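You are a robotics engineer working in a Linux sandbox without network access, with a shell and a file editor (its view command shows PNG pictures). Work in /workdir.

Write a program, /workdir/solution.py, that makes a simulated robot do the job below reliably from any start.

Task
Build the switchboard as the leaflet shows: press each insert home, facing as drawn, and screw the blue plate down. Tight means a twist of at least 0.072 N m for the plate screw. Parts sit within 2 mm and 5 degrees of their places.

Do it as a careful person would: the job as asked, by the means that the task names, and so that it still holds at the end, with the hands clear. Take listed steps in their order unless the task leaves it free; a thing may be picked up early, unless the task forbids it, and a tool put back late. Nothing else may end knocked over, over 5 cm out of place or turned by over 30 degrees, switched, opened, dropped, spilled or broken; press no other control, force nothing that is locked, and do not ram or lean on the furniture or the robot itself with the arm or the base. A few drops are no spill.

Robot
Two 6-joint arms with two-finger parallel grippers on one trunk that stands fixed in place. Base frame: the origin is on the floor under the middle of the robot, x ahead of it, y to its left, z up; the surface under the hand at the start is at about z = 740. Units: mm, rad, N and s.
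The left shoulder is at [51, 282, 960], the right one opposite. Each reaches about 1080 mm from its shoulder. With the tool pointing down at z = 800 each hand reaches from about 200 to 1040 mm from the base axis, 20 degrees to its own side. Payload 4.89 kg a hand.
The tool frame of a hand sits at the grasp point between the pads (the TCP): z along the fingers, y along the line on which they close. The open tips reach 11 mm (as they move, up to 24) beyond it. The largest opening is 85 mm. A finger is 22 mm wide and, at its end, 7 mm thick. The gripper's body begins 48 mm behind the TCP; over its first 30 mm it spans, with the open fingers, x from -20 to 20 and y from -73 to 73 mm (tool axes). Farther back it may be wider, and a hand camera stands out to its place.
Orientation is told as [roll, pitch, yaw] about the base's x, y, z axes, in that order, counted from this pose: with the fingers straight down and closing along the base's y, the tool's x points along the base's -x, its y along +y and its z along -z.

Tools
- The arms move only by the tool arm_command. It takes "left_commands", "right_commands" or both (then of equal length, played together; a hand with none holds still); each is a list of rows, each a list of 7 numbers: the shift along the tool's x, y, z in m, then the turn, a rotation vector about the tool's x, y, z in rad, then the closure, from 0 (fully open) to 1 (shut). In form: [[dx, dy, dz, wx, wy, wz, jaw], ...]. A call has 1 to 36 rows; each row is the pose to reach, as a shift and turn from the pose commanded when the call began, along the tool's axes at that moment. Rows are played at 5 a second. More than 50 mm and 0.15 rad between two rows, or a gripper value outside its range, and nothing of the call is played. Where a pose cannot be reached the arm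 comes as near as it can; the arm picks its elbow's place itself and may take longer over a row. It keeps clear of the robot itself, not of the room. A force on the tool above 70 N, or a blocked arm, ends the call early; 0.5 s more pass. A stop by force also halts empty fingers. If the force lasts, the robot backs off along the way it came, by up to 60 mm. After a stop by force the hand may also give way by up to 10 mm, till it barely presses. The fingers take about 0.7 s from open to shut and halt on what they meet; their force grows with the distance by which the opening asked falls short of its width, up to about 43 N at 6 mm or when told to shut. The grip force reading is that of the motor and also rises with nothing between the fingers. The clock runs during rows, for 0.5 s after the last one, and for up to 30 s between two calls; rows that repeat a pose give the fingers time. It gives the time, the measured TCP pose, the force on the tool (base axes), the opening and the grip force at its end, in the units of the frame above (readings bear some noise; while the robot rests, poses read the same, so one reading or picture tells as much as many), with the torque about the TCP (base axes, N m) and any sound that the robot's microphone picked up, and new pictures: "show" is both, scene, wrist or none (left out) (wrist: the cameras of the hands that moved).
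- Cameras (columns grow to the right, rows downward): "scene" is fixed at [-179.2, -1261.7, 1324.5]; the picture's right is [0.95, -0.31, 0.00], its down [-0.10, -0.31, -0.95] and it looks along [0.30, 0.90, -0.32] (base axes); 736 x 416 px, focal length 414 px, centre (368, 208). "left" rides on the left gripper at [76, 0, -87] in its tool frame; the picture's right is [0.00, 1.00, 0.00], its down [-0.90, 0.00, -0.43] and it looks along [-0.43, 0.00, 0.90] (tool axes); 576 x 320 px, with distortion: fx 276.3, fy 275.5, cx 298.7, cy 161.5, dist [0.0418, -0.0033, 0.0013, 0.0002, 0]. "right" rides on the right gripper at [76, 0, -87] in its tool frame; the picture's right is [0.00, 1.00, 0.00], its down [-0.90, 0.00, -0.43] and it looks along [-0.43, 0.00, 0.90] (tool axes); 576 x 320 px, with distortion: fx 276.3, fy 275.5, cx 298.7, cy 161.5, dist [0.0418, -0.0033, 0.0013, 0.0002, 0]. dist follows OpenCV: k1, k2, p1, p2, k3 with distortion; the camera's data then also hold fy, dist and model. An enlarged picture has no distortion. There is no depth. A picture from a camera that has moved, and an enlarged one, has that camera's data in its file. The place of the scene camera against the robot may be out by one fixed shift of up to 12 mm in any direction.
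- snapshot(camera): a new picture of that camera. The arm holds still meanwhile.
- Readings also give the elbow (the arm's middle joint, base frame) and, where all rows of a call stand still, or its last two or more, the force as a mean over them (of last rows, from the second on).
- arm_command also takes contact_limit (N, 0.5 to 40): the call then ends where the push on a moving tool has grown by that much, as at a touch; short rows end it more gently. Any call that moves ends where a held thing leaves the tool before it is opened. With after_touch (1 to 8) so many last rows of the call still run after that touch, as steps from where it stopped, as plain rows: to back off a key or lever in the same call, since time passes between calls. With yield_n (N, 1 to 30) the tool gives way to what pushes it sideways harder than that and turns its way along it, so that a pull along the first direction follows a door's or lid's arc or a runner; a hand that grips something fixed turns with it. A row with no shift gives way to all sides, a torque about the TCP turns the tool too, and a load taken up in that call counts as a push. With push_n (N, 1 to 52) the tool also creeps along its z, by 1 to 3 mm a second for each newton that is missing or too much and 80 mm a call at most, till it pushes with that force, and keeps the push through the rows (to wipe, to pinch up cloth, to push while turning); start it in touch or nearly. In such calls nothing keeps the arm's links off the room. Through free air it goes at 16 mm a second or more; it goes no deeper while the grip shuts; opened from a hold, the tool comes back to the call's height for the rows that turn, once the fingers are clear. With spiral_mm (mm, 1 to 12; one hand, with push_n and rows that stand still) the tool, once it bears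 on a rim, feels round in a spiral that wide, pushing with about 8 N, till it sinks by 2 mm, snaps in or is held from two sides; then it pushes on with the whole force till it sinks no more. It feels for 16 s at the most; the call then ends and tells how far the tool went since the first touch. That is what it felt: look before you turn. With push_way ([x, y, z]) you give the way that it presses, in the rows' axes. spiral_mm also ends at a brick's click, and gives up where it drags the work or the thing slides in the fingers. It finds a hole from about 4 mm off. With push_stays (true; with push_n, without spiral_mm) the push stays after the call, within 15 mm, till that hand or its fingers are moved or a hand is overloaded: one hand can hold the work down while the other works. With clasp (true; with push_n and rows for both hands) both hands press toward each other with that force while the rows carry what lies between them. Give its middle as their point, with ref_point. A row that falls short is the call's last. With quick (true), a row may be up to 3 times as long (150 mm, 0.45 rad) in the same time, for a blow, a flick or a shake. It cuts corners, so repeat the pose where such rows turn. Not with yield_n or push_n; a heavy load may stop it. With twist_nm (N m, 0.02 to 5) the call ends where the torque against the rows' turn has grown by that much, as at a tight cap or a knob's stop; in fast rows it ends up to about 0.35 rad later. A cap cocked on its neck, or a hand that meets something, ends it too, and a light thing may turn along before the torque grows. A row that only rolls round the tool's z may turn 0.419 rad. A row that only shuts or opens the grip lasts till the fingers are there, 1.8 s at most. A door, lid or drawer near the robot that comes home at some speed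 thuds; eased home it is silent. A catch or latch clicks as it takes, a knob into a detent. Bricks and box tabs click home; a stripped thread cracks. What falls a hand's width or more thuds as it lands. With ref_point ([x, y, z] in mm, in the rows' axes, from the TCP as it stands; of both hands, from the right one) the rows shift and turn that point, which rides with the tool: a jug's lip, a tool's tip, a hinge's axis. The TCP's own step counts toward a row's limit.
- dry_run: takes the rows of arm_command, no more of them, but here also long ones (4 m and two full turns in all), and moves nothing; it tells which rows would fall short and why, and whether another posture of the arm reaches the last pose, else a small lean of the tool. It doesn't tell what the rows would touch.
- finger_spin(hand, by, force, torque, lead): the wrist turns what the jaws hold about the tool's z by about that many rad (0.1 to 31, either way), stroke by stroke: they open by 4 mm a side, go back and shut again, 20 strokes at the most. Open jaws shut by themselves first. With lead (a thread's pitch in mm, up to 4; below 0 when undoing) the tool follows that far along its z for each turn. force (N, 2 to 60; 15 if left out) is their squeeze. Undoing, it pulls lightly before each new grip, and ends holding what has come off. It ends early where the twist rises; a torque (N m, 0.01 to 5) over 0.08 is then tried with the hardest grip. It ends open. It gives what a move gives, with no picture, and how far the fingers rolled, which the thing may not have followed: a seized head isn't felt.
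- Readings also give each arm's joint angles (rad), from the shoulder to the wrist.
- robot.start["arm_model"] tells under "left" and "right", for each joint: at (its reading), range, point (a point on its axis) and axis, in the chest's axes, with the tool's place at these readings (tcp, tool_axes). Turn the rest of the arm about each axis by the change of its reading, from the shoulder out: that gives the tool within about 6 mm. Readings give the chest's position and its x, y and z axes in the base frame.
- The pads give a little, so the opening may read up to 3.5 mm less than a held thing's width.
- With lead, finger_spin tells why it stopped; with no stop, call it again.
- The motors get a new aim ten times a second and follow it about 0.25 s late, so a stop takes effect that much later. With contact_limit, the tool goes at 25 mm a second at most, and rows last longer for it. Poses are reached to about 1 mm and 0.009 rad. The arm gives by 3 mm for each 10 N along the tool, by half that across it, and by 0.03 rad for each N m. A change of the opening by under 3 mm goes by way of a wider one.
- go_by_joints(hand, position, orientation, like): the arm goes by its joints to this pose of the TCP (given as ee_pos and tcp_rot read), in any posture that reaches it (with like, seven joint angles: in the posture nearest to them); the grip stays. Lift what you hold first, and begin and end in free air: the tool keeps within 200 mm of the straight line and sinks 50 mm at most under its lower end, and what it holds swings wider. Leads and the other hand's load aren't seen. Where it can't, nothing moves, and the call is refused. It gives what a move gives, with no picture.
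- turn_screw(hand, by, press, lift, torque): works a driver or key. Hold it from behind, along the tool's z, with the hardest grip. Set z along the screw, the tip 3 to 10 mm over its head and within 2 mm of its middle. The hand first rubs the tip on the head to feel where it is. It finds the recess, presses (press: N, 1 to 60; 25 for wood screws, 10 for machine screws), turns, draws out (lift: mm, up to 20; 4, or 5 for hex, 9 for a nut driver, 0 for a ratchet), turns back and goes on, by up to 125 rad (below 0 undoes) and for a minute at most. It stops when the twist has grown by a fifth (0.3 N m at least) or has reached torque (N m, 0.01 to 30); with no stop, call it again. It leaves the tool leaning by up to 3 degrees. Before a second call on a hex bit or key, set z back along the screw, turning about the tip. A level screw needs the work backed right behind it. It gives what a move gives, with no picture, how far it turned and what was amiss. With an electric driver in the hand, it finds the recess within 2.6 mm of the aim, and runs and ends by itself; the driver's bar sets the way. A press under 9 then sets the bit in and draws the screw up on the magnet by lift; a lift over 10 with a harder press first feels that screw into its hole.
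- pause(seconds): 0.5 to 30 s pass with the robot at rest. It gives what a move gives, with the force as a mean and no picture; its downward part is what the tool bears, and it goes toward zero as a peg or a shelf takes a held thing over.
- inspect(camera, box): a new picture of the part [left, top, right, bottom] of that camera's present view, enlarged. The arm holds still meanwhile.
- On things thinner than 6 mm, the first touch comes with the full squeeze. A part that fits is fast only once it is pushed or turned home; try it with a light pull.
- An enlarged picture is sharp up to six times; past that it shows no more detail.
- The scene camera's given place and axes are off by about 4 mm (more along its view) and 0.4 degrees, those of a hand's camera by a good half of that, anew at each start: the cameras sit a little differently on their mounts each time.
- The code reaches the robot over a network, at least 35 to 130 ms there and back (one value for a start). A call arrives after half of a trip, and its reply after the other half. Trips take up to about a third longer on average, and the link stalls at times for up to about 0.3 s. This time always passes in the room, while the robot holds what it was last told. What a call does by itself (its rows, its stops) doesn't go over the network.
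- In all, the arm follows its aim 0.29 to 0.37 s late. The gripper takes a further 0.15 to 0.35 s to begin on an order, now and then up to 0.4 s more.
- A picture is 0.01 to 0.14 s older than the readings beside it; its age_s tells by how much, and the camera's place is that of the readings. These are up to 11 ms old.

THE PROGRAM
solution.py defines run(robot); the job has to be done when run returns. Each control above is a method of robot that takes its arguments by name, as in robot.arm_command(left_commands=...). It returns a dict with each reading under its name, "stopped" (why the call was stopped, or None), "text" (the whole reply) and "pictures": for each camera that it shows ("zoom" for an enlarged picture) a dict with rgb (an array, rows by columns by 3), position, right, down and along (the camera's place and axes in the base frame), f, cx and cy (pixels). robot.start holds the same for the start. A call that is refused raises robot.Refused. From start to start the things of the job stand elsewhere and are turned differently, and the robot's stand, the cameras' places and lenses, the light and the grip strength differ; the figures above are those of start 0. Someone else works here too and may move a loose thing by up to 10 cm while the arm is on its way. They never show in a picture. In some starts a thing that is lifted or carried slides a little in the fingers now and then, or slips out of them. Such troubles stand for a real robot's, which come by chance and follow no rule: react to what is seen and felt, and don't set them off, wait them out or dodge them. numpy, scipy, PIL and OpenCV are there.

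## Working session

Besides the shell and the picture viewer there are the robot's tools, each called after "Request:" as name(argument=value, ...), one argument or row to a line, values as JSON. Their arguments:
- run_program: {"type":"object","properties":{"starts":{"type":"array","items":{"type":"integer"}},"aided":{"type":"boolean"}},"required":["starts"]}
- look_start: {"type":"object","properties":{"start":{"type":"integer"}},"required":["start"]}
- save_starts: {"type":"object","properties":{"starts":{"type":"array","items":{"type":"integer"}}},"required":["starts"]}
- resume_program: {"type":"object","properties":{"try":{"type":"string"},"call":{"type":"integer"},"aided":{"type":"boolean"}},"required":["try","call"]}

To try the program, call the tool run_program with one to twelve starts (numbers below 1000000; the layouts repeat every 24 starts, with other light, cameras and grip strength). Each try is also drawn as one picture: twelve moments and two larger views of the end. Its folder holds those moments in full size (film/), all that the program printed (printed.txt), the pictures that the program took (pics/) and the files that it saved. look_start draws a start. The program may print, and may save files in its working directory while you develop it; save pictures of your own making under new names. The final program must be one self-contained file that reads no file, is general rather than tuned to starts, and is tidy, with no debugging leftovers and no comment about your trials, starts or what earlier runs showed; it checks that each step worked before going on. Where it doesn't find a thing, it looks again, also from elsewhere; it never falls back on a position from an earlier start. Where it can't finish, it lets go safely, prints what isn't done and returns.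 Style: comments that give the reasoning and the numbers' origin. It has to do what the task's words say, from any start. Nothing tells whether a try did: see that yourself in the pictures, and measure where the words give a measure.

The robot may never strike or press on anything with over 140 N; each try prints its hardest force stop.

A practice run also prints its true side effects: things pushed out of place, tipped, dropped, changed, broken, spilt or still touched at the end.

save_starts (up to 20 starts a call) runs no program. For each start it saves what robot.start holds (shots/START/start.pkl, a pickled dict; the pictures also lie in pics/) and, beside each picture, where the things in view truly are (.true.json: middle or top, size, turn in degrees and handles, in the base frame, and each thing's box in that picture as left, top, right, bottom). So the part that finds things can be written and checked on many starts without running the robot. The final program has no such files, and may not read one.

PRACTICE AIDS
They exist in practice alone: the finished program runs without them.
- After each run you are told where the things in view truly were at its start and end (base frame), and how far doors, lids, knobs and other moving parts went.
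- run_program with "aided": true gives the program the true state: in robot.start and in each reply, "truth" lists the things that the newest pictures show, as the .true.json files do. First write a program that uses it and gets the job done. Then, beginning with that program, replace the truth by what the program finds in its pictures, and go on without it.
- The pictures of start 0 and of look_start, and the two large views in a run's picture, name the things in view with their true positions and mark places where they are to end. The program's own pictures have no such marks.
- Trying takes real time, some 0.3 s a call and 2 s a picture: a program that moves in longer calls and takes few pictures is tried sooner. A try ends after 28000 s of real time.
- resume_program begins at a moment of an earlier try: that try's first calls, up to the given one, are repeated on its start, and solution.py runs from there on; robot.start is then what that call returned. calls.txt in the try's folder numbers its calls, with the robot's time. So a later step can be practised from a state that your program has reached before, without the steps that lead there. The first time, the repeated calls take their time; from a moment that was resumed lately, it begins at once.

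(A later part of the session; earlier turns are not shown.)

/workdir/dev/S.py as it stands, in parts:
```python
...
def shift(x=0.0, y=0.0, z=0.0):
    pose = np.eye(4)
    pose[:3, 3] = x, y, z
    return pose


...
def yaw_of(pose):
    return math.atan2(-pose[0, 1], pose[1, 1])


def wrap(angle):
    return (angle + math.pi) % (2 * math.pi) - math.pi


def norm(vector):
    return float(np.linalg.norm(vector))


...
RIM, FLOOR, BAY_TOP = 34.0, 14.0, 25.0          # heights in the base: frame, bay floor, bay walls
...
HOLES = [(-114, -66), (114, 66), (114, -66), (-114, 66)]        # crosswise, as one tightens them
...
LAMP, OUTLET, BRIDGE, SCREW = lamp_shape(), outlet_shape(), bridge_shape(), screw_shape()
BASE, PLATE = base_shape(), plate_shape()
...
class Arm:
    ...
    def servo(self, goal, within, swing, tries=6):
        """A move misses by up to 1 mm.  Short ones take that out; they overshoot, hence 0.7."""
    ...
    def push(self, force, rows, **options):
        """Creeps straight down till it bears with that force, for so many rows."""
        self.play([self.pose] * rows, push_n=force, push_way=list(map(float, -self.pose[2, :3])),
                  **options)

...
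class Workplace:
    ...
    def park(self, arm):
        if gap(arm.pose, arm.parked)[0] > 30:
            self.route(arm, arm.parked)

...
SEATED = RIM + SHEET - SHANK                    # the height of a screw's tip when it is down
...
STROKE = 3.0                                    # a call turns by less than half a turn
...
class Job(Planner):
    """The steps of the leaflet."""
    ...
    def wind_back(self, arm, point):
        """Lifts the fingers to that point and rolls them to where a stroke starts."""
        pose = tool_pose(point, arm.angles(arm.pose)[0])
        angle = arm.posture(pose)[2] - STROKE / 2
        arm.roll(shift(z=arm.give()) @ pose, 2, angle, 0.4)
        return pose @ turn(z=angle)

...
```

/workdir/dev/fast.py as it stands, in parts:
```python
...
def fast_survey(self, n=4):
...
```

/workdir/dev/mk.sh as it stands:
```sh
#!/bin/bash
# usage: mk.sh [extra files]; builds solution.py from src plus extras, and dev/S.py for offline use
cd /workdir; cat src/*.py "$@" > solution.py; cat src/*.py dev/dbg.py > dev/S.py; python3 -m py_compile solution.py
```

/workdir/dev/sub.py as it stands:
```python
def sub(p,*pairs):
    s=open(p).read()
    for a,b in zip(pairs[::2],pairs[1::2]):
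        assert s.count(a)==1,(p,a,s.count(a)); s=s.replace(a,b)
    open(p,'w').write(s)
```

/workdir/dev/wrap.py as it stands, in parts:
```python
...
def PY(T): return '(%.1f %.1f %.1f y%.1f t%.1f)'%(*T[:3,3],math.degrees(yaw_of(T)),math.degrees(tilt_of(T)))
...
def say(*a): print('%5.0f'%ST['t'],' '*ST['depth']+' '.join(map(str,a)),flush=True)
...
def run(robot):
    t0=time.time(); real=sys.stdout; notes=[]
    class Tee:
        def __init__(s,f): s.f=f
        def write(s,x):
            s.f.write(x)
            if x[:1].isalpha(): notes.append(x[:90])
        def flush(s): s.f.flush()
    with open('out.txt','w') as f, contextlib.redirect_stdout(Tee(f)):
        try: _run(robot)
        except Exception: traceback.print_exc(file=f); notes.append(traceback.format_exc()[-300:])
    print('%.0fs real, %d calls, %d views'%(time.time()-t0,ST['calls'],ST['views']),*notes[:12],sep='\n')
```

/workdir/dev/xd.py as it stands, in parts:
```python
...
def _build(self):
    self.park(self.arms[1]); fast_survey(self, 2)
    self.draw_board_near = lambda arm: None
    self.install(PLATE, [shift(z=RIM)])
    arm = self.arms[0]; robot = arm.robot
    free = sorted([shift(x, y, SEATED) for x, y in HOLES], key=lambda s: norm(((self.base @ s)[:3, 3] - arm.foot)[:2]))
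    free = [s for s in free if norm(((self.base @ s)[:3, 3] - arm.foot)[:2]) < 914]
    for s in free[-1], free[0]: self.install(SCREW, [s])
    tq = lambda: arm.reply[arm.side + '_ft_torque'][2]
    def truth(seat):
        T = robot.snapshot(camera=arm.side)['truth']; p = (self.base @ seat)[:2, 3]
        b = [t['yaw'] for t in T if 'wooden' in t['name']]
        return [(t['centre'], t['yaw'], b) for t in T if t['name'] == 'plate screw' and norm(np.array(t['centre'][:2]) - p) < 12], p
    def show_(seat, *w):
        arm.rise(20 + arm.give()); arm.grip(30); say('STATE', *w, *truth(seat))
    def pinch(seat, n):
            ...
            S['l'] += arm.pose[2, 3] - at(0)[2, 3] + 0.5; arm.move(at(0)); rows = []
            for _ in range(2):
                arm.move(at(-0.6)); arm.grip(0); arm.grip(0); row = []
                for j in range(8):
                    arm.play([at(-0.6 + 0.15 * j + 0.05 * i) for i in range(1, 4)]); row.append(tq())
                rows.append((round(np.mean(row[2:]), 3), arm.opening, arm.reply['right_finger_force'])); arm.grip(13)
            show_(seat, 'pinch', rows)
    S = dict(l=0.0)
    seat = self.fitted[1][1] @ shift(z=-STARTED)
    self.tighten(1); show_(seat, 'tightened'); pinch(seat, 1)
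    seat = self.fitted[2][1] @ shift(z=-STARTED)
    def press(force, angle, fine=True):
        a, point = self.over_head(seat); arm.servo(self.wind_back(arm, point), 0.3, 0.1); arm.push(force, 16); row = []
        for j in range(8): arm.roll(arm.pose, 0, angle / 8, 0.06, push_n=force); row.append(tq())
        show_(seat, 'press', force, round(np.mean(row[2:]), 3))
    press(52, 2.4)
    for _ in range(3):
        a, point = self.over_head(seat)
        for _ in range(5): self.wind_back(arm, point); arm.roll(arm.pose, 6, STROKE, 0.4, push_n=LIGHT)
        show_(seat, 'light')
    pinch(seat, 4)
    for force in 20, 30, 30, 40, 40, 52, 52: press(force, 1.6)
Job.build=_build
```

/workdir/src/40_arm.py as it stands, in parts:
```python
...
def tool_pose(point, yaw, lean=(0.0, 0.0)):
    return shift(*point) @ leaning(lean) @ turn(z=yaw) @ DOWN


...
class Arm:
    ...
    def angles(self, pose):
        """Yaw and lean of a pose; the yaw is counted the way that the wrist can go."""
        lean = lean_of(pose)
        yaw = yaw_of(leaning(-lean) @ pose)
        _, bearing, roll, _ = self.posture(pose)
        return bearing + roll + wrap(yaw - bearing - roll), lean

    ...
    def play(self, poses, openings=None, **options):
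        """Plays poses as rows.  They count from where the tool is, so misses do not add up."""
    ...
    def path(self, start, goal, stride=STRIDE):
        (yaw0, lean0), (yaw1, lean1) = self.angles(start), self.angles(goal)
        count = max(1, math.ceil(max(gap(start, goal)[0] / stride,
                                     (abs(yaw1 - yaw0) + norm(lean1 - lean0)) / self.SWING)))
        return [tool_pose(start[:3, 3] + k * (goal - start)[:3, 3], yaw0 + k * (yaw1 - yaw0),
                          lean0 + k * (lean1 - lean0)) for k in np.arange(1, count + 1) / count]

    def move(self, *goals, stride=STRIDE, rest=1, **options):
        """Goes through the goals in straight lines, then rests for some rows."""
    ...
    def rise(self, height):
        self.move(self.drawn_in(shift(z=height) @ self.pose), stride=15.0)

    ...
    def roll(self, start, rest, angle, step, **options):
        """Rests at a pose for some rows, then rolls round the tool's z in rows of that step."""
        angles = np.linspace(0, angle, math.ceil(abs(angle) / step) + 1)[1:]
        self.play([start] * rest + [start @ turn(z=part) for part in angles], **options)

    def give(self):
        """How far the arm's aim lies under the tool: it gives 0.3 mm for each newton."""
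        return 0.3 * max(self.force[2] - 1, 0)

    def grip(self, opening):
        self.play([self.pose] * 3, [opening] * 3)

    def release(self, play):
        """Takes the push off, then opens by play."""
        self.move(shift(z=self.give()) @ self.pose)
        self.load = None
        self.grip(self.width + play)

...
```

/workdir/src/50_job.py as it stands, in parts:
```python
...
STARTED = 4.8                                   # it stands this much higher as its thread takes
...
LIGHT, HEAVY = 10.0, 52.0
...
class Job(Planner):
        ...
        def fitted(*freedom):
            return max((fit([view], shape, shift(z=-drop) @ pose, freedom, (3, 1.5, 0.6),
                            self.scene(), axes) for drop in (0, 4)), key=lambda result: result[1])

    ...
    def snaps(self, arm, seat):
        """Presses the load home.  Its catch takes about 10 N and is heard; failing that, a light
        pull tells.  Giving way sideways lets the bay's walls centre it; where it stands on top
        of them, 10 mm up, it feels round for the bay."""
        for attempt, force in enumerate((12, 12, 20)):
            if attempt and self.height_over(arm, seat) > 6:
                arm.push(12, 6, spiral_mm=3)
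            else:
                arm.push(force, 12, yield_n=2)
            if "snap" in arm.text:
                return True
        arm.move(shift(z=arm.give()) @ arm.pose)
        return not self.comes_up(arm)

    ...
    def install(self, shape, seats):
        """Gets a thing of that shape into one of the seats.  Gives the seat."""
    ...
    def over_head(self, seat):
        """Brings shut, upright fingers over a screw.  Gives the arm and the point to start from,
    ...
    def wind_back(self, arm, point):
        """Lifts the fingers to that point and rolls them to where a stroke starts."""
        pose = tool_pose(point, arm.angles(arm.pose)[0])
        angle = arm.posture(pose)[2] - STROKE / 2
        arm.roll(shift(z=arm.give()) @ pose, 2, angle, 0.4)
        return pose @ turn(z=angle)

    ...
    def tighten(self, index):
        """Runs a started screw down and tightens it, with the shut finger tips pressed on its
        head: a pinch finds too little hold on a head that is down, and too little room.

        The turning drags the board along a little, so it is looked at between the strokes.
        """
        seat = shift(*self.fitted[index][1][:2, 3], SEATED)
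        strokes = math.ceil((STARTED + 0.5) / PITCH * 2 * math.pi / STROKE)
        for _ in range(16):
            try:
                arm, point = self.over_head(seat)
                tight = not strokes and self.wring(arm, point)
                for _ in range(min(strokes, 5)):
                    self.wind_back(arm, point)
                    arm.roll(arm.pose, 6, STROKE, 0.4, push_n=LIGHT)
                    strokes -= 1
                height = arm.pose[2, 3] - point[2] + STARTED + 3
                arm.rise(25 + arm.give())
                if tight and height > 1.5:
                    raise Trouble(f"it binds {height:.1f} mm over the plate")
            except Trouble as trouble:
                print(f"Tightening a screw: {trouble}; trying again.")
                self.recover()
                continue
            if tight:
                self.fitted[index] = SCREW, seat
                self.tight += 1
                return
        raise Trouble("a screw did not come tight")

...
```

```bash
cd /workdir; grep -n "tighten" runs/025_start8/out.txt | head -3; awk '/> tighten/{f=1} f' runs/025_start8/out.txt | cut -c1-190 | head -90
```

```text
94:  227 > tighten 1
275:  642 ! tighten a screw did not come tight
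  227 > tighten 1
  231      fit [v32] board (683.7 -189.5 739.8 y-90.6 t0.0) d [-0.8 -0.1  0.8] 0.2 g0.87
  231   < track_board [v32] -> True (683.7 -189.5 739.8 y-90.6 t0.0)
  234  < over_head (-114.0 66.0 21.0 y-0.0 t0.0) -> [right [750.8 -76.1 812.8]] 
  236  < roll (750.8 -76.1 812.8 y26.3 t180.0) 2 -1.33 0.40 -> None tq0.01 [752.0 -75.1 812.7 y102 l0.00] F[-0.5 -0.4  0.1] w0.0  
  239  < roll (752.0 -75.1 812.7 y102.4 t179.8) 6 3.00 0.40 -> None tq0.02 [752.2 -76.3 808.1 y-69 l0.00] F[-2.9 -3.8  9.9] w0.0  
  242  < roll (750.8 -76.1 815.5 y-69.2 t180.0) 2 -3.00 0.40 -> None tq0.04 [750.1 -75.6 811.1 y102 l0.01] F[ 0.   0.4 -0.3] w0.0  
  246  < roll (750.1 -75.6 811.1 y102.2 t179.5) 6 3.00 0.40 -> None tq0.01 [752.4 -75.8 807.7 y-69 l0.00] F[ 2.1 -2.9  9.2] w0.0  
  249  < roll (750.8 -76.1 815.3 y-69.4 t180.0) 2 -3.00 0.40 -> None tq0.01 [748.8 -75.6 809.9 y102 l0.00] F[ 0.5  0.1 -1.1] w0.0  
  253  < roll (748.8 -75.6 809.9 y102.1 t179.8) 6 3.00 0.40 -> None tq0.00 [750.9 -74.6 807.5 y-70 l0.01] F[4.4 2.  8.9] w0.0  
  255  < roll (750.8 -76.1 815.2 y-69.8 t180.0) 2 -3.01 0.40 -> None tq0.02 [748.7 -77.3 809.7 y102 l0.01] F[0.3 0.3 0.2] w0.0  
  259  < roll (748.7 -77.3 809.7 y102.3 t179.6) 6 3.00 0.40 -> None tq0.02 [750.0 -75.3 807.1 y-69 l0.00] F[0.6 3.2 8.8] w0.0  
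  262  < roll (750.8 -76.1 815.2 y-69.1 t180.0) 2 -2.99 0.40 -> None tq0.01 [748.8 -78.9 810.3 y102 l0.00] F[ 0.3 -0.2  0.4] w0.0  
  266  < roll (748.8 -78.9 810.3 y101.9 t179.8) 6 3.00 0.40 -> None tq-0.02 [749.5 -76.7 806.7 y-70 l0.00] F[-0.2  3.8  8.8] w0.0  
  271      fit [v33] board (683.8 -189.5 739.7 y-90.6 t0.0) d [ 0.1 -0.  -0.2] 0.0 g0.83
  271   < track_board [v33] -> True (683.8 -189.5 739.7 y-90.6 t0.0)
  274  < over_head (-114.0 66.0 21.0 y-0.0 t0.0) -> [right [751.  -76.2 812.7]] 
  276  < roll (751.0 -76.2 812.7 y26.5 t180.0) 2 -1.33 0.40 -> None tq-0.02 [751.7 -76.2 812.4 y102 l0.00] F[ 0.5 -1.   0.4] w0.0  
  280  < roll (751.7 -76.2 812.4 y102.4 t179.8) 6 3.00 0.40 -> None tq-0.02 [751.5 -75.9 806.4 y-69 l0.00] F[-3.1  0.  10.4] w0.0  
  283  < roll (751.0 -76.2 815.5 y-69.2 t180.0) 2 -3.00 0.40 -> None tq-0.05 [751.3 -76.4 810.8 y102 l0.00] F[-0.6  0.1  0.4] w0.0  
  287  < roll (751.3 -76.4 810.8 y102.2 t179.7) 6 3.00 0.40 -> None tq-0.02 [751.7 -75.6 805.9 y-70 l0.01] F[-0.1  1.   8.9] w0.0  
  289  < roll (751.0 -76.2 815.1 y-69.5 t180.0) 2 -3.00 0.40 -> None tq0.02 [750.7 -76.5 811.3 y103 l0.00] F[-0.5  0.2  0.2] w0.0  
  293  < roll (750.7 -76.5 811.3 y102.5 t179.8) 6 3.00 0.40 -> None tq0.01 [751.8 -75.4 805.6 y-69 l0.01] F[2.4 3.1 9.8] w0.0  
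  296  < roll (751.0 -76.2 815.3 y-69.3 t180.0) 2 -3.00 0.40 -> None tq0.00 [749.7 -77.8 809.6 y102 l0.01] F[-0.2  0.4  1. ] w0.0  
  300  < roll (749.7 -77.8 809.6 y102.1 t179.3) 6 3.00 0.40 -> None tq0.00 [750.5 -76.0 805.1 y-69 l0.00] F[ 0.5  4.2 10.9] w0.0  
  302  < roll (751.0 -76.2 815.7 y-69.3 t180.0) 2 -3.00 0.40 -> None tq-0.03 [750.3 -78.5 809.9 y102 l0.01] F[-0.3  0.  -0.2] w0.0  
  306  < roll (750.3 -78.5 809.9 y102.0 t179.6) 6 3.00 0.40 -> None tq0.00 [750.4 -76.4 804.8 y-70 l0.01] F[0.3 3.9 9.2] w0.0  
  312      fit [v34] board (684.0 -189.5 740.0 y-90.7 t0.0) d [-0.5 -0.   0.3] 0.1 g0.79
  312   < track_board [v34] -> True (684.0 -189.5 740.0 y-90.7 t0.0)
  314  < over_head (-114.0 66.0 21.0 y-0.0 t0.0) -> [right [751.4 -76.3 813. ]] 
  316  < roll (751.4 -76.3 813.0 y26.3 t180.0) 2 -1.33 0.40 -> None tq-0.01 [751.6 -76.2 811.9 y102 l0.01] F[0.3 0.6 0. ] w0.0  
  320  < roll (751.6 -76.2 811.9 y102.3 t179.7) 6 3.00 0.40 -> None tq0.01 [752.2 -76.1 804.5 y-69 l0.01] F[-0.2  1.3  9. ] w0.0  
  323  < roll (751.4 -76.3 815.4 y-69.3 t180.0) 2 -3.00 0.40 -> None tq-0.03 [751.6 -76.8 810.3 y102 l0.01] F[0.  0.8 0. ] w0.0  
  326  < roll (751.6 -76.8 810.3 y102.1 t179.4) 6 3.00 0.40 -> None tq0.03 [751.9 -75.3 804.2 y-69 l0.00] F[0.3 3.1 9.3] w0.0  
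  329  < roll (751.4 -76.3 815.5 y-69.2 t180.0) 2 -2.99 0.40 -> None tq0.02 [750.6 -78.3 810.0 y102 l0.01] F[0.1 0.7 0.9] w0.0  
  333  < roll (750.6 -78.3 810.0 y102.0 t179.4) 6 3.00 0.40 -> None tq0.01 [751.2 -76.3 803.8 y-70 l0.00] F[ 0.3  3.8 10.4] w0.0  
  336  < roll (751.4 -76.3 815.8 y-69.6 t180.0) 2 -3.00 0.40 -> None tq-0.01 [751.3 -78.1 810.2 y102 l0.00] F[-0.8  0.4 -0.1] w0.0  
  340  < roll (751.3 -78.1 810.2 y102.1 t179.8) 6 3.00 0.40 -> None tq0.04 [751.7 -77.6 803.7 y-69 l0.00] F[-0.3  1.3 10.4] w0.0  
  345      fit [v35] board (683.9 -189.4 739.7 y-90.8 t0.0) d [-0.2  0.1 -0.3] 0.1 g0.76
  345   < track_board [v35] -> True (683.9 -189.4 739.7 y-90.8 t0.0)
  348  < over_head (-114.0 66.0 21.0 y-0.0 t0.0) -> [right [751.4 -76.3 812.7]] 
  350   < roll (751.4 -76.3 812.7 y26.2 t180.0) 2 -1.33 0.40 -> None tq0.00 [751.0 -75.8 812.4 y103 l0.00] F[-0.2 -0.3  0.2] w0.0  
  352   < servo (751.4 -76.3 812.7 y102.4 t180.0) 0.40 0.10 -> None [ 0.3 -0.2 -0.3]
  356   < push 52.00 16 -> None tq0.00 [752.9 -75.9 803.5 y102 l0.01] F[-12.4  -5.3  52.3] w0.0  
  357   < roll (752.9 -75.9 803.5 y102.4 t179.6) 0 2.00 0.10 -> None tq-0.01 [753.4 -76.0 803.7 y101 l0.01] F[-2.5  0.2  5.4] w0.0  stopped in row 2 (right hand): the torque grew by the amou
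  363   < roll (753.4 -76.0 803.7 y100.6 t179.4) 8 1.00 0.07 -> None tq0.09 [757.8 -76.2 803.4 y44 l0.02] F[-3.  -5.2 51.5] w0.0  
  363  < wring right [751.4 -76.3 812.7] -> True 
Tightening a screw: the right arm stopped short (); trying again.
  364  > recover
  368      fit [v36] board (685.2 -188.4 739.7 y-91.1 t0.0) d [-0.2  0.3  0. ] 0.3 g0.73
  368   < track_board [v36] -> True (685.2 -188.4 739.7 y-91.1 t0.0)
  371  < over_head (-114.0 66.0 21.0 y-0.0 t0.0) -> [right [753.3 -75.7 812.7]] 
  373   < roll (753.3 -75.7 812.7 y26.4 t180.0) 2 -1.33 0.40 -> None tq0.01 [753.1 -75.9 812.9 y102 l0.01] F[ 0.6  0.4 -0.2] w0.0  
  373   < servo (753.3 -75.7 812.7 y102.4 t180.0) 0.40 0.10 -> None [-0.2 -0.2  0.2]
  377   < push 52.00 16 -> None tq0.00 [754.6 -75.5 803.3 y102 l0.01] F[-12.7  -6.3  52.5] w0.0  
  378   < roll (754.6 -75.5 803.3 y102.4 t179.3) 0 2.00 0.10 -> None tq-0.02 [755.2 -75.1 803.7 y102 l0.01] F[-2.5  0.   5.1] w0.0  stopped in row 2 (right hand): the torque grew by the amou
  383   < roll (755.2 -75.1 803.7 y101.5 t179.3) 8 1.00 0.07 -> None tq0.08 [760.2 -75.6 803.3 y45 l0.03] F[-3.3 -5.  51.5] w0.0  
  383  < wring right [753.3 -75.7 812.7] -> True 
Tightening a screw: the right arm stopped short (); trying again.
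  385  > recover
  388      fit [v37] board (685.6 -187.7 739.8 y-91.4 t0.0) d [-0.3  0.6  0.1] 0.3 g0.75
  388   < track_board [v37] -> True (685.6 -187.7 739.8 y-91.4 t0.0)
  391  < over_head (-114.0 66.0 21.0 y-0.0 t0.0) -> [right [754.4 -75.4 812.8]] 
  393   < roll (754.4 -75.4 812.8 y26.6 t180.0) 2 -1.32 0.40 -> None tq0.01 [755.2 -75.7 813.1 y102 l0.00] F[-0.3  0.2  0.5] w0.0  
  400   < servo (754.4 -75.4 812.8 y102.4 t180.0) 0.40 0.10 -> None [ 0.8 -0.4  0.3]
  404   < push 52.00 16 -> None tq-0.04 [755.5 -74.8 803.5 y102 l0.01] F[-13.3  -6.1  51.3] w0.0  
  405   < roll (755.5 -74.8 803.5 y102.4 t179.5) 0 2.00 0.10 -> None tq-0.03 [756.7 -74.6 803.8 y101 l0.01] F[-2.5 -1.2  3.5] w0.0  stopped in row 2 (right hand): the torque grew by the amou
  411   < roll (756.7 -74.6 803.8 y101.3 t179.3) 8 1.00 0.07 -> None tq0.09 [761.0 -74.8 803.2 y45 l0.02] F[-3.  -4.4 51.7] w0.0  
  411  < wring right [754.4 -75.4 812.8] -> True 
Tightening a screw: the right arm stopped short (); trying again.
  412  > recover
  416      fit [v38] board (686.7 -186.8 740.0 y-91.8 t0.0) d [-0.4  0.2  0.1] 0.3 g0.73
  416   < track_board [v38] -> True (686.7 -186.8 740.0 y-91.8 t0.0)
  418  < over_head (-114.0 66.0 21.0 y-0.0 t0.0) -> [right [756.2 -74.9 813. ]] 
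  420   < roll (756.2 -74.9 813.0 y26.3 t180.0) 2 -1.33 0.40 -> None tq-0.02 [756.4 -74.9 813.4 y102 l0.00] F[-0.2 -0.7 -0.2] w0.0  
  420   < servo (756.2 -74.9 813.0 y102.4 t180.0) 0.40 0.10 -> None [0.2 0.  0.5]
  424   < push 52.00 16 -> None tq-0.02 [757.2 -74.7 803.3 y102 l0.01] F[-11.5  -5.6  52. ] w0.0  
  425   < roll (757.2 -74.7 803.3 y102.3 t179.3) 0 2.00 0.10 -> None tq0.03 [758.1 -74.5 803.8 y102 l0.01] F[-2.1  0.   4.4] w0.0  stopped in row 2 (right hand): the torque grew by the amoun
  431   < roll (758.1 -74.5 803.8 y101.7 t179.6) 8 1.00 0.07 -> None tq0.08 [762.3 -74.6 803.4 y45 l0.02] F[-7.3 -5.6 52.4] w0.0  
  431  < wring right [756.2 -74.9 813. ] -> True 
Tightening a screw: the right arm stopped short (); trying again.
  432  > recover
  436      fit [v39] board (687.6 -185.8 739.9 y-92.1 t0.0) d [-0.6  0.3 -0.1] 0.3 g0.72
  436   < track_board [v39] -> True (687.6 -185.8 739.9 y-92.1 t0.0)
  439  < over_head (-114.0 66.0 21.0 y-0.0 t0.0) -> [right [757.6 -74.2 812.9]] 
  441   < roll (757.6 -74.2 812.9 y26.4 t180.0) 2 -1.33 0.40 -> None tq-0.02 [757.6 -74.1 812.4 y102 l0.00] F[0.5 0.1 0.4] w0.0  
  441   < servo (757.6 -74.2 812.9 y102.4 t180.0) 0.40 0.10 -> None [-0.   0.1 -0.4]
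  445   < push 52.00 16 -> None tq-0.02 [758.5 -73.8 803.2 y102 l0.01] F[-11.5  -5.8  52.3] w0.0  
  446   < roll (758.5 -73.8 803.2 y102.0 t179.3) 0 2.00 0.10 -> None tq-0.02 [759.4 -73.3 803.9 y100 l0.01] F[-1.1 -0.1  4.4] w0.0  stopped in row 2 (right hand): the torque grew by the amou
  451   < roll (759.4 -73.3 803.9 y100.5 t179.3) 8 1.00 0.07 -> None tq0.08 [763.9 -73.7 803.3 y44 l0.03] F[-3.2 -4.5 52.4] w0.0  
```

```bash
cd /workdir; python3 - <<'E'
import sys; sys.path.insert(0,'dev')
from sub import sub
sub('src/40_arm.py','''    def give(self):
        """How far the arm's aim lies under the tool: it gives 0.3 mm for each newton."""
        return 0.3 * max(self.force[2] - 1, 0)
''','''    def ease(self, lift=0.0):
        """Takes a push off, and lifts.  The arm has given 0.3 mm for each newton."""
        self.play([shift(z=0.3 * max(self.force[2] - 1, 0) + lift) @ self.pose] * 2)
''','''        """Takes the push off, then opens by play."""
        self.move(shift(z=self.give()) @ self.pose)
''','''        """Takes the push off, then opens by play."""
        self.ease()
''')
sub('src/50_job.py',"arm.move(shift(z=arm.give()) @ arm.pose)","arm.ease()",
'''        pose = tool_pose(point, arm.angles(arm.pose)[0])
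''','''        if arm.force[2] > LIGHT / 2:
            arm.ease(3)
        pose = tool_pose(point, arm.angles(arm.pose)[0])
''',"arm.roll(shift(z=arm.give()) @ pose, 2, angle, 0.4)","arm.roll(pose, 1, angle, 0.4)",
"                arm.rise(25 + arm.give())\n","                arm.ease(5)\n                arm.rise(20)\n")
sub('dev/xd.py',"arm.rise(20 + arm.give()); arm.grip(30)","arm.ease(3); arm.rise(20); arm.grip(30)",
'''    seat = self.fitted[1][1] @ shift(z=-STARTED)
    self.tighten(1); show_(seat, 'tightened'); pinch(seat, 1)
    seat = self.fitted[2][1] @ shift(z=-STARTED)
''','''    seat = self.fitted[1][1] @ shift(z=-STARTED)
''',"for s in free[-1], free[0]: self.install(SCREW, [s])","self.install(SCREW, [free[0]])",
"    press(52, 2.4)\n","    self.over_head(seat); show_(seat, 'started'); press(52, 2.4)\n",
"    for force in 20, 30, 30, 40, 40, 52, 52: press(force, 1.6)\n","    for force in 20, 30, 30, 40, 40, 52, 52, 52: press(force, 1.6)\n    pinch(seat, 2)\n")
E
dev/mk.sh dev/wrap.py dev/fast.py dev/xd.py
```

```text
(no output)
```

Request:
run_program(
  starts=[5,8,13],
  aided=true,
)

```text
start 5: the program ran to its end; ended at 974 s after 572 calls; force stops 0; side effects: none; picture: runs/026_start5/film.png
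truly, at the start (base frame, mm): wooden switchboard base middle [805.0, -52.0, 757.0], turned -98.0 degrees; blue face plate middle [797.0, -284.0, 746.0], turned 2.0 degrees; three pin socket middle [978.0, 13.0, 755.0], turned -78.0 degrees; three pin socket middle [650.0, 407.0, 755.0], turned 23.0 degrees; three pin socket middle [786.0, 355.0, 755.0], turned 19.0 degrees; iron regulator middle [884.0, 131.0, 759.0], turned 68.0 degrees; fuse base middle [801.0, 184.0, 755.0], turned 147.0 degrees; red main switch middle [667.0, 170.0, 757.0], turned 75.0 degrees; cream switch middle [779.0, 434.0, 757.0], turned -121.0 degrees; cream switch middle [813.0, 125.0, 757.0], turned 70.0 degrees; cream switch middle [650.0, 332.0, 757.0], turned 130.0 degrees; green pilot lamp middle [662.0, 260.0, 756.0], turned 114.0 degrees; black charging outlet middle [947.0, 296.0, 755.0], turned -138.0 degrees; white fuse bridge middle [716.0, 188.0, 752.0], turned -9.0 degrees; plate screw middle [742.0, 139.0, 750.0], turned 0.0 degrees; plate screw middle [953.0, -45.0, 750.0], turned 64.0 degrees
truly, at the end (base frame, mm): wooden switchboard base middle [814.0, -46.0, 757.0], turned -97.0 degrees; blue face plate middle [815.0, -46.0, 780.0], turned -97.0 degrees; three pin socket middle [650.0, 407.0, 755.0], turned 23.0 degrees; three pin socket middle [786.0, 355.0, 755.0], turned 19.0 degrees; iron regulator middle [884.0, 131.0, 759.0], turned 68.0 degrees; fuse base middle [801.0, 184.0, 755.0], turned 147.0 degrees; red main switch middle [667.0, 170.0, 757.0], turned 75.0 degrees; cream switch middle [779.0, 434.0, 757.0], turned -121.0 degrees; cream switch middle [813.0, 125.0, 757.0], turned 70.0 degrees; cream switch middle [650.0, 332.0, 757.0], turned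 130.0 degrees; green pilot lamp middle [662.0, 260.0, 756.0], turned 114.0 degrees; black charging outlet middle [947.0, 296.0, 755.0], turned -138.0 degrees; white fuse bridge middle [716.0, 188.0, 752.0], turned -9.0 degrees; plate screw middle [734.0, -151.0, 771.0], turned -42.0 degrees; plate screw middle [630.0, 49.0, 750.0], turned 121.0 degrees; plate screw middle [674.0, -146.0, 750.0], turned 38.0 degrees
814s real, 509 calls, 46 views
STATE started [([725.0, -157.0, 776.0], -1.0, [-98.0])] [ 725.8 -156.5]
STATE press 52 0.035 [([727.0, -156.0, 775.0], -141.0, [-98.0])] [ 725.8 -156.5]
STATE light [([727.0, -155.0, 774.0], 117.0, [-98.0])] [ 727.9 -155.4]
STATE light [([727.0, -155.0, 772.0], 13.0, [-98.0])] [ 728.1 -155.4]
STATE light [([728.0, -155.0, 771.0], -13.0, [-98.0])] [ 728.5 -155.1]
STATE pinch [(np.float64(0.017), 8.8, 25.0), (np.float64(0.02), 8.8, 34.6)] [([728.0, -155
STATE pinch [(np.float64(0.032), 8.9, 35.0), (np.float64(0.038), 8.6, 34.6)] [([728.0, -15
STATE pinch [(np.float64(0.055), 8.9, 34.5), (np.float64(0.058), 8.7, 34.8)] [([728.0, -15
STATE pinch [(np.float64(0.062), 9.0, 34.8), (np.float64(0.06), 9.2, 34.3)] [([729.0, -155
STATE press 20 0.027 [([729.0, -154.0, 771.0], -33.0, [-98.0])] [ 730.  -154.8]
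STATE press 30 0.082 [([729.0, -154.0, 771.0], -34.0, [-98.0])] [ 730.  -154.5]
STATE press 30 0.068 [([729.0, -154.0, 771.0], -34.0, [-98.0])] [ 730.2 -154.2]

start 8: the program ran to its end; ended at 1031 s after 584 calls; force stops 0; side effects: none; picture: runs/026_start8/film.png
truly, at the start (base frame, mm): wooden switchboard base middle [685.0, -190.0, 757.0], turned -91.0 degrees; blue face plate middle [645.0, -430.0, 746.0], turned 0.0 degrees; three pin socket middle [727.0, 32.0, 755.0], turned 166.0 degrees; three pin socket middle [780.0, 171.0, 755.0], turned 87.0 degrees; three pin socket middle [606.0, 291.0, 755.0], turned -4.0 degrees; iron regulator middle [597.0, 87.0, 759.0], turned 100.0 degrees; fuse base middle [622.0, 22.0, 755.0], turned 92.0 degrees; red main switch middle [838.0, 79.0, 757.0], turned 134.0 degrees; cream switch middle [878.0, 14.0, 757.0], turned -26.0 degrees; cream switch middle [929.0, 111.0, 757.0], turned -8.0 degrees; cream switch middle [641.0, 152.0, 757.0], turned -53.0 degrees; green pilot lamp middle [857.0, 278.0, 756.0], turned -91.0 degrees; black charging outlet middle [550.0, -272.0, 755.0], turned 108.0 degrees; white fuse bridge middle [493.0, 61.0, 752.0], turned -7.0 degrees; plate screw middle [579.0, -192.0, 750.0], turned 24.0 degrees; plate screw middle [790.0, 20.0, 750.0], turned 151.0 degrees
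truly, at the end (base frame, mm): wooden switchboard base middle [688.0, -184.0, 757.0], turned -92.0 degrees; blue face plate middle [689.0, -185.0, 780.0], turned -92.0 degrees; three pin socket middle [727.0, 32.0, 755.0], turned 166.0 degrees; three pin socket middle [780.0, 171.0, 755.0], turned 87.0 degrees; three pin socket middle [606.0, 291.0, 755.0], turned -4.0 degrees; iron regulator middle [597.0, 87.0, 759.0], turned 100.0 degrees; fuse base middle [622.0, 22.0, 755.0], turned 92.0 degrees; red main switch middle [838.0, 79.0, 757.0], turned 134.0 degrees; cream switch middle [878.0, 14.0, 757.0], turned -26.0 degrees; cream switch middle [929.0, 111.0, 757.0], turned -8.0 degrees; cream switch middle [641.0, 152.0, 757.0], turned -53.0 degrees; green pilot lamp middle [857.0, 278.0, 756.0], turned -91.0 degrees; black charging outlet middle [550.0, -272.0, 755.0], turned 108.0 degrees; white fuse bridge middle [493.0, 61.0, 752.0], turned -7.0 degrees; plate screw middle [579.0, -192.0, 750.0], turned 24.0 degrees; plate screw middle [619.0, -296.0, 771.0], turned 62.0 degrees
867s real, 521 calls, 46 views
STATE started [([618.0, -303.0, 776.0], 106.0, [-91.0])] [ 617.8 -302.4]
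STATE press 52 0.01 [([619.0, -303.0, 775.0], -26.0, [-90.0])] [ 617.6 -302.4]
STATE light [([619.0, -303.0, 774.0], -159.0, [-90.0])] [ 619.1 -302.4]
STATE light [([620.0, -302.0, 772.0], 79.0, [-90.0])] [ 619.2 -302.3]
STATE light [([620.0, -302.0, 771.0], 91.0, [-90.0])] [ 619.9 -302. ]
STATE pinch [(np.float64(0.038), 8.7, 21.0), (np.float64(0.023), 8.7, 21.2)] [([618.0, -30
STATE pinch [(np.float64(0.032), 9.0, 20.7), (np.float64(0.035), 8.9, 20.8)] [([617.0, -30
STATE pinch [(np.float64(0.018), 8.7, 20.4), (np.float64(0.018), 9.1, 20.7)] [([616.0, -30
STATE pinch [(np.float64(0.018), 9.0, 12.8), (np.float64(0.042), 8.9, 21.8)] [([616.0, -29
STATE press 20 0.048 [([616.0, -298.0, 771.0], 82.0, [-92.0])] [ 615.6 -298.2]
STATE press 30 0.075 [([616.0, -298.0, 771.0], 78.0, [-92.0])] [ 615.7 -297.9]
STATE press 30 0.052 [([616.0, -298.0, 771.0], 76.0, [-92.0])] [ 615.7 -297.5]

start 13: the program ran to its end; ended at 1050 s after 611 calls; force stops 0; side effects: none; picture: runs/026_start13/film.png
truly, at the start (base frame, mm): wooden switchboard base middle [713.0, -236.0, 757.0], turned -92.0 degrees; blue face plate middle [695.0, -492.0, 746.0], turned -8.0 degrees; three pin socket middle [786.0, 99.0, 755.0], turned -56.0 degrees; three pin socket middle [835.0, 4.0, 755.0], turned 81.0 degrees; three pin socket middle [860.0, 217.0, 755.0], turned 110.0 degrees; iron regulator middle [625.0, -17.0, 759.0], turned -178.0 degrees; fuse base middle [815.0, -67.0, 755.0], turned -161.0 degrees; red main switch middle [630.0, 131.0, 757.0], turned -173.0 degrees; cream switch middle [986.0, 88.0, 757.0], turned 82.0 degrees; cream switch middle [902.0, -170.0, 757.0], turned 133.0 degrees; cream switch middle [866.0, 133.0, 757.0], turned -20.0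 degrees; green pilot lamp middle [731.0, 22.0, 756.0], turned -125.0 degrees; black charging outlet middle [554.0, -28.0, 755.0], turned 170.0 degrees; white fuse bridge middle [715.0, 106.0, 752.0], turned 100.0 degrees; plate screw middle [571.0, 132.0, 750.0], turned 142.0 degrees; plate screw middle [606.0, -296.0, 750.0], turned -65.0 degrees
truly, at the end (base frame, mm): wooden switchboard base middle [718.0, -229.0, 757.0], turned -93.0 degrees; blue face plate middle [718.0, -229.0, 780.0], turned -93.0 degrees; three pin socket middle [786.0, 99.0, 755.0], turned -56.0 degrees; three pin socket middle [835.0, 4.0, 755.0], turned 81.0 degrees; three pin socket middle [860.0, 217.0, 755.0], turned 110.0 degrees; iron regulator middle [625.0, -17.0, 759.0], turned -178.0 degrees; fuse base middle [815.0, -67.0, 755.0], turned -161.0 degrees; red main switch middle [630.0, 131.0, 757.0], turned -173.0 degrees; cream switch middle [986.0, 88.0, 757.0], turned 82.0 degrees; cream switch middle [902.0, -170.0, 757.0], turned 133.0 degrees; cream switch middle [866.0, 133.0, 757.0], turned -20.0 degrees; green pilot lamp middle [731.0, 22.0, 756.0], turned -125.0 degrees; black charging outlet middle [554.0, -28.0, 755.0], turned 170.0 degrees; white fuse bridge middle [715.0, 106.0, 752.0], turned 100.0 degrees; plate screw middle [571.0, 132.0, 750.0], turned 142.0 degrees; plate screw middle [606.0, -296.0, 750.0], turned -65.0 degrees
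898s real, 548 calls, 46 views
STATE started [] [ 643. -346.]
STATE press 52 0.017 [] [ 643.2 -346.1]
STATE light [] [ 644.9 -346.1]
STATE light [] [ 645.2 -345.8]
STATE light [] [ 645.6 -345.8]
STATE pinch [(np.float64(0.07), 8.9, 41.8), (np.float64(0.058), 9.1, 41.8)] [] [ 645.7 -34
STATE pinch [(np.float64(0.063), 8.8, 41.6), (np.float64(0.077), 8.9, 41.6)] [] [ 645.1 -3
STATE pinch [(np.float64(0.02), 8.8, 16.8), (np.float64(0.08), 8.9, 41.8)] [] [ 644.3 -343
STATE pinch [(np.float64(0.023), 9.1, 17.3), (np.float64(0.062), 8.6, 42.3)] [] [ 643.9 -3
STATE press 20 0.03 [] [ 643.4 -341.9]
STATE press 30 0.073 [] [ 643.7 -341.7]
STATE press 30 0.077 [] [ 644.1 -341.6]
```

```bash
cd /workdir; grep -h "STATE\|Stopped\|Error" runs/026_start*/out.txt | cut -c1-200
```

```text
  208 STATE started [] [ 643. -346.]
  239 STATE press 52 0.017 [] [ 643.2 -346.1]
  286 STATE light [] [ 644.9 -346.1]
  333 STATE light [] [ 645.2 -345.8]
  381 STATE light [] [ 645.6 -345.8]
  445 STATE pinch [(np.float64(0.07), 8.9, 41.8), (np.float64(0.058), 9.1, 41.8)] [] [ 645.7 -345.3]
  511 STATE pinch [(np.float64(0.063), 8.8, 41.6), (np.float64(0.077), 8.9, 41.6)] [] [ 645.1 -344.6]
  578 STATE pinch [(np.float64(0.02), 8.8, 16.8), (np.float64(0.08), 8.9, 41.8)] [] [ 644.3 -343.4]
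  644 STATE pinch [(np.float64(0.023), 9.1, 17.3), (np.float64(0.062), 8.6, 42.3)] [] [ 643.9 -342.9]
  678 STATE press 20 0.03 [] [ 643.4 -341.9]
  714 STATE press 30 0.073 [] [ 643.7 -341.7]
  745 STATE press 30 0.077 [] [ 644.1 -341.6]
  781 STATE press 40 0.085 [] [ 644.4 -341.1]
  814 STATE press 40 0.103 [] [ 644.9 -341. ]
  850 STATE press 52 0.098 [] [ 645.5 -340.8]
  880 STATE press 52 0.117 [] [ 646.1 -340.6]
  915 STATE press 52 0.117 [] [ 647.  -340.5]
  980 STATE pinch [(np.float64(0.022), 8.9, 16.6), (np.float64(0.08), 8.9, 41.6)] [] [ 647.5 -340.1]
 1044 STATE pinch [(np.float64(0.085), 8.7, 41.6), (np.float64(0.057), 8.9, 41.6)] [] [ 647.4 -339.3]
  169 STATE started [([725.0, -157.0, 776.0], -1.0, [-98.0])] [ 725.8 -156.5]
  198 STATE press 52 0.035 [([727.0, -156.0, 775.0], -141.0, [-98.0])] [ 725.8 -156.5]
  244 STATE light [([727.0, -155.0, 774.0], 117.0, [-98.0])] [ 727.9 -155.4]
  290 STATE light [([727.0, -155.0, 772.0], 13.0, [-98.0])] [ 728.1 -155.4]
  337 STATE light [([728.0, -155.0, 771.0], -13.0, [-98.0])] [ 728.5 -155.1]
  401 STATE pinch [(np.float64(0.017), 8.8, 25.0), (np.float64(0.02), 8.8, 34.6)] [([728.0, -155.0, 771.0], -20.0, [-98.0])] [ 728.8 -155. ]
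  463 STATE pinch [(np.float64(0.032), 8.9, 35.0), (np.float64(0.038), 8.6, 34.6)] [([728.0, -155.0, 771.0], -25.0, [-98.0])] [ 729.3 -155.1]
  524 STATE pinch [(np.float64(0.055), 8.9, 34.5), (np.float64(0.058), 8.7, 34.8)] [([728.0, -155.0, 771.0], -31.0, [-98.0])] [ 729.2 -155.2]
  588 STATE pinch [(np.float64(0.062), 9.0, 34.8), (np.float64(0.06), 9.2, 34.3)] [([729.0, -155.0, 771.0], -32.0, [-98.0])] [ 729.5 -155. ]
  619 STATE press 20 0.027 [([729.0, -154.0, 771.0], -33.0, [-98.0])] [ 730.  -154.8]
  653 STATE press 30 0.082 [([729.0, -154.0, 771.0], -34.0, [-98.0])] [ 730.  -154.5]
  682 STATE press 30 0.068 [([729.0, -154.0, 771.0], -34.0, [-98.0])] [ 730.2 -154.2]
  711 STATE press 40 0.072 [([730.0, -154.0, 771.0], -36.0, [-98.0])] [ 730.1 -153.8]
  740 STATE press 40 0.078 [([730.0, -153.0, 771.0], -37.0, [-98.0])] [ 730.9 -153.8]
  768 STATE press 52 0.083 [([731.0, -153.0, 771.0], -39.0, [-97.0])] [ 731.6 -153.3]
  803 STATE press 52 0.082 [([732.0, -152.0, 771.0], -40.0, [-97.0])] [ 732.3 -152.7]
  837 STATE press 52 0.093 [([733.0, -152.0, 771.0], -42.0, [-97.0])] [ 733.1 -152.1]
  903 STATE pinch [(np.float64(-0.0), 8.8, 14.1), (np.float64(0.038), 8.8, 35.5)] [([734.0, -152.0, 771.0], -42.0, [-97.0])] [ 733.7 -151.7]
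  966 STATE pinch [(np.float64(0.053), 8.8, 34.8), (np.float64(0.047), 8.9, 34.9)] [([734.0, -151.0, 771.0], -42.0, [-97.0])] [ 735.3 -151.6]
  187 STATE started [([618.0, -303.0, 776.0], 106.0, [-91.0])] [ 617.8 -302.4]
  224 STATE press 52 0.01 [([619.0, -303.0, 775.0], -26.0, [-90.0])] [ 617.6 -302.4]
  271 STATE light [([619.0, -303.0, 774.0], -159.0, [-90.0])] [ 619.1 -302.4]
  319 STATE light [([620.0, -302.0, 772.0], 79.0, [-90.0])] [ 619.2 -302.3]
  367 STATE light [([620.0, -302.0, 771.0], 91.0, [-90.0])] [ 619.9 -302. ]
  435 STATE pinch [(np.float64(0.038), 8.7, 21.0), (np.float64(0.023), 8.7, 21.2)] [([618.0, -301.0, 771.0], 89.0, [-91.0])] [ 619.9 -301.8]
  503 STATE pinch [(np.float64(0.032), 9.0, 20.7), (np.float64(0.035), 8.9, 20.8)] [([617.0, -301.0, 771.0], 87.0, [-91.0])] [ 617.9 -300.7]
  571 STATE pinch [(np.float64(0.018), 8.7, 20.4), (np.float64(0.018), 9.1, 20.7)] [([616.0, -300.0, 771.0], 85.0, [-91.0])] [ 617.4 -299.9]
  629 STATE pinch [(np.float64(0.018), 9.0, 12.8), (np.float64(0.042), 8.9, 21.8)] [([616.0, -299.0, 771.0], 84.0, [-92.0])] [ 616.  -299.1]
  665 STATE press 20 0.048 [([616.0, -298.0, 771.0], 82.0, [-92.0])] [ 615.6 -298.2]
  701 STATE press 30 0.075 [([616.0, -298.0, 771.0], 78.0, [-92.0])] [ 615.7 -297.9]
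  731 STATE press 30 0.052 [([616.0, -298.0, 771.0], 76.0, [-92.0])] [ 615.7 -297.5]
  765 STATE press 40 0.097 [([616.0, -298.0, 771.0], 73.0, [-92.0])] [ 616.2 -297.3]
  801 STATE press 40 0.097 [([617.0, -297.0, 771.0], 70.0, [-92.0])] [ 616.7 -296.9]
  838 STATE press 52 0.117 [([617.0, -297.0, 771.0], 67.0, [-92.0])] [ 616.9 -296.6]
  873 STATE press 52 0.105 [([618.0, -296.0, 771.0], 64.0, [-92.0])] [ 617.6 -296.2]
  904 STATE press 52 0.125 [([619.0, -296.0, 771.0], 62.0, [-91.0])] [ 618.2 -296.2]
  965 STATE pinch [(np.float64(0.032), 8.9, 20.5), (np.float64(0.018), 8.6, 20.3)] [([619.0, -296.0, 771.0], 62.0, [-91.0])] [ 618.8 -296.2]
 1025 STATE pinch [(np.float64(0.04), 8.9, 20.3), (np.float64(0.017), 8.7, 20.7)] [([619.0, -296.0, 771.0], 62.0, [-92.0])] [ 619.3 -296.3]
```

```bash
cd /workdir; cat > dev/xe.py <<'E'

# ---- dev: which heavy stroke takes the screw farthest
def _build(self):
    self.park(self.arms[1]); fast_survey(self, 4)
    self.draw_board_near = lambda arm: None
    arm = self.arms[0]; robot = arm.robot
    listed = [t['centre'] for t in robot.start['truth'] if t['name'] == 'plate screw']
    self.install(PLATE, [shift(z=RIM)])
    self.loose = [t for t in self.loose if any(norm(t.pose[:2, 3] - c[:2]) < 10 for c in listed)] or self.loose
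    free = sorted([shift(x, y, SEATED) for x, y in HOLES], key=lambda s: norm(((self.base @ s)[:3, 3] - arm.foot)[:2]))
    self.install(SCREW, [free[1]])
    tq = lambda: arm.reply[arm.side + '_ft_torque'][2]
    seat = self.fitted[1][1] @ shift(z=-STARTED); S = dict(ref=0)
    def yaw():
        T = robot.snapshot(camera=arm.side)['truth']; p = (self.base @ seat)[:2, 3]
        y = [t['yaw'] for t in T if t['name'] == 'plate screw' and norm(np.array(t['centre'][:2]) - p) < 12]
        return round(math.degrees(wrap(math.radians(S['ref'] - y[0]) + yaw_of(self.base))), 1) if y else None
    def off(): arm.ease(3); arm.rise(12); arm.grip(30); y = yaw(); arm.asked = 0.0; return y
    def land(point): arm.move(tool_pose(point, arm.angles(arm.pose)[0])); arm.servo(self.wind_back(arm, point), 0.4, 0.1); arm.push(52, 16)
    def light(n):
        a, point = self.over_head(seat)
        for _ in range(n): self.wind_back(arm, point); arm.roll(arm.pose, 6, STROKE, 0.4, push_n=LIGHT)
        return off()
    for n in 5, 5, 5: y = light(n)
    S['ref'] = -(y or 0)
    for name, deeper, angle, step in ('short52', 0, 0.15, 0.05), ('52 long', 0, 3.0, 0.1), ('62 long', 3.3, 3.0, 0.1), ('62 fast', 3.3, 3.0, 0.4), ('62 slow', 3.3, 1.0, 0.03):
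        res = []
        for k in range(5):
            if k % 2 == 0: a, point = self.over_head(seat)
            land(point)
            if deeper: arm.play([arm.pose @ shift(z=deeper)] * 2)
            F = arm.force.copy(); arm.roll(arm.pose, 0, angle, step); t = tq(); F1 = arm.force.copy(); st = arm.stopped[20:50]
            res.append((off(), t, round(F[2]), round(F1[2]), st))
        say('STATE', name, *['%s/%.2f/%d-%d%s' % r for r in res], PY(self.base))
        a, point = self.over_head(seat); land(point); arm.roll(arm.pose, 0, 0.3, 0.1); arm.play([arm.pose @ shift(z=3.3)] * 2); arm.roll(arm.pose, 0, -1.6, 0.1); u = off()
        say('STATE', 'undone', u, 'light', light(2))
Job.build=_build
E
dev/mk.sh dev/wrap.py dev/fast.py dev/xe.py; sed -i 's/notes.append(x\[:90\])/notes.append(x[:80])/; s/\*notes\[:12\]/*notes[:7]/' dev/wrap.py; sed -i "s/if x\[:1\].isalpha()/if x[:1].isalpha() and x[:5]!='STATE'/" dev/wrap.py; dev/mk.sh dev/wrap.py dev/fast.py dev/xe.py
```

```text
(no output)
```

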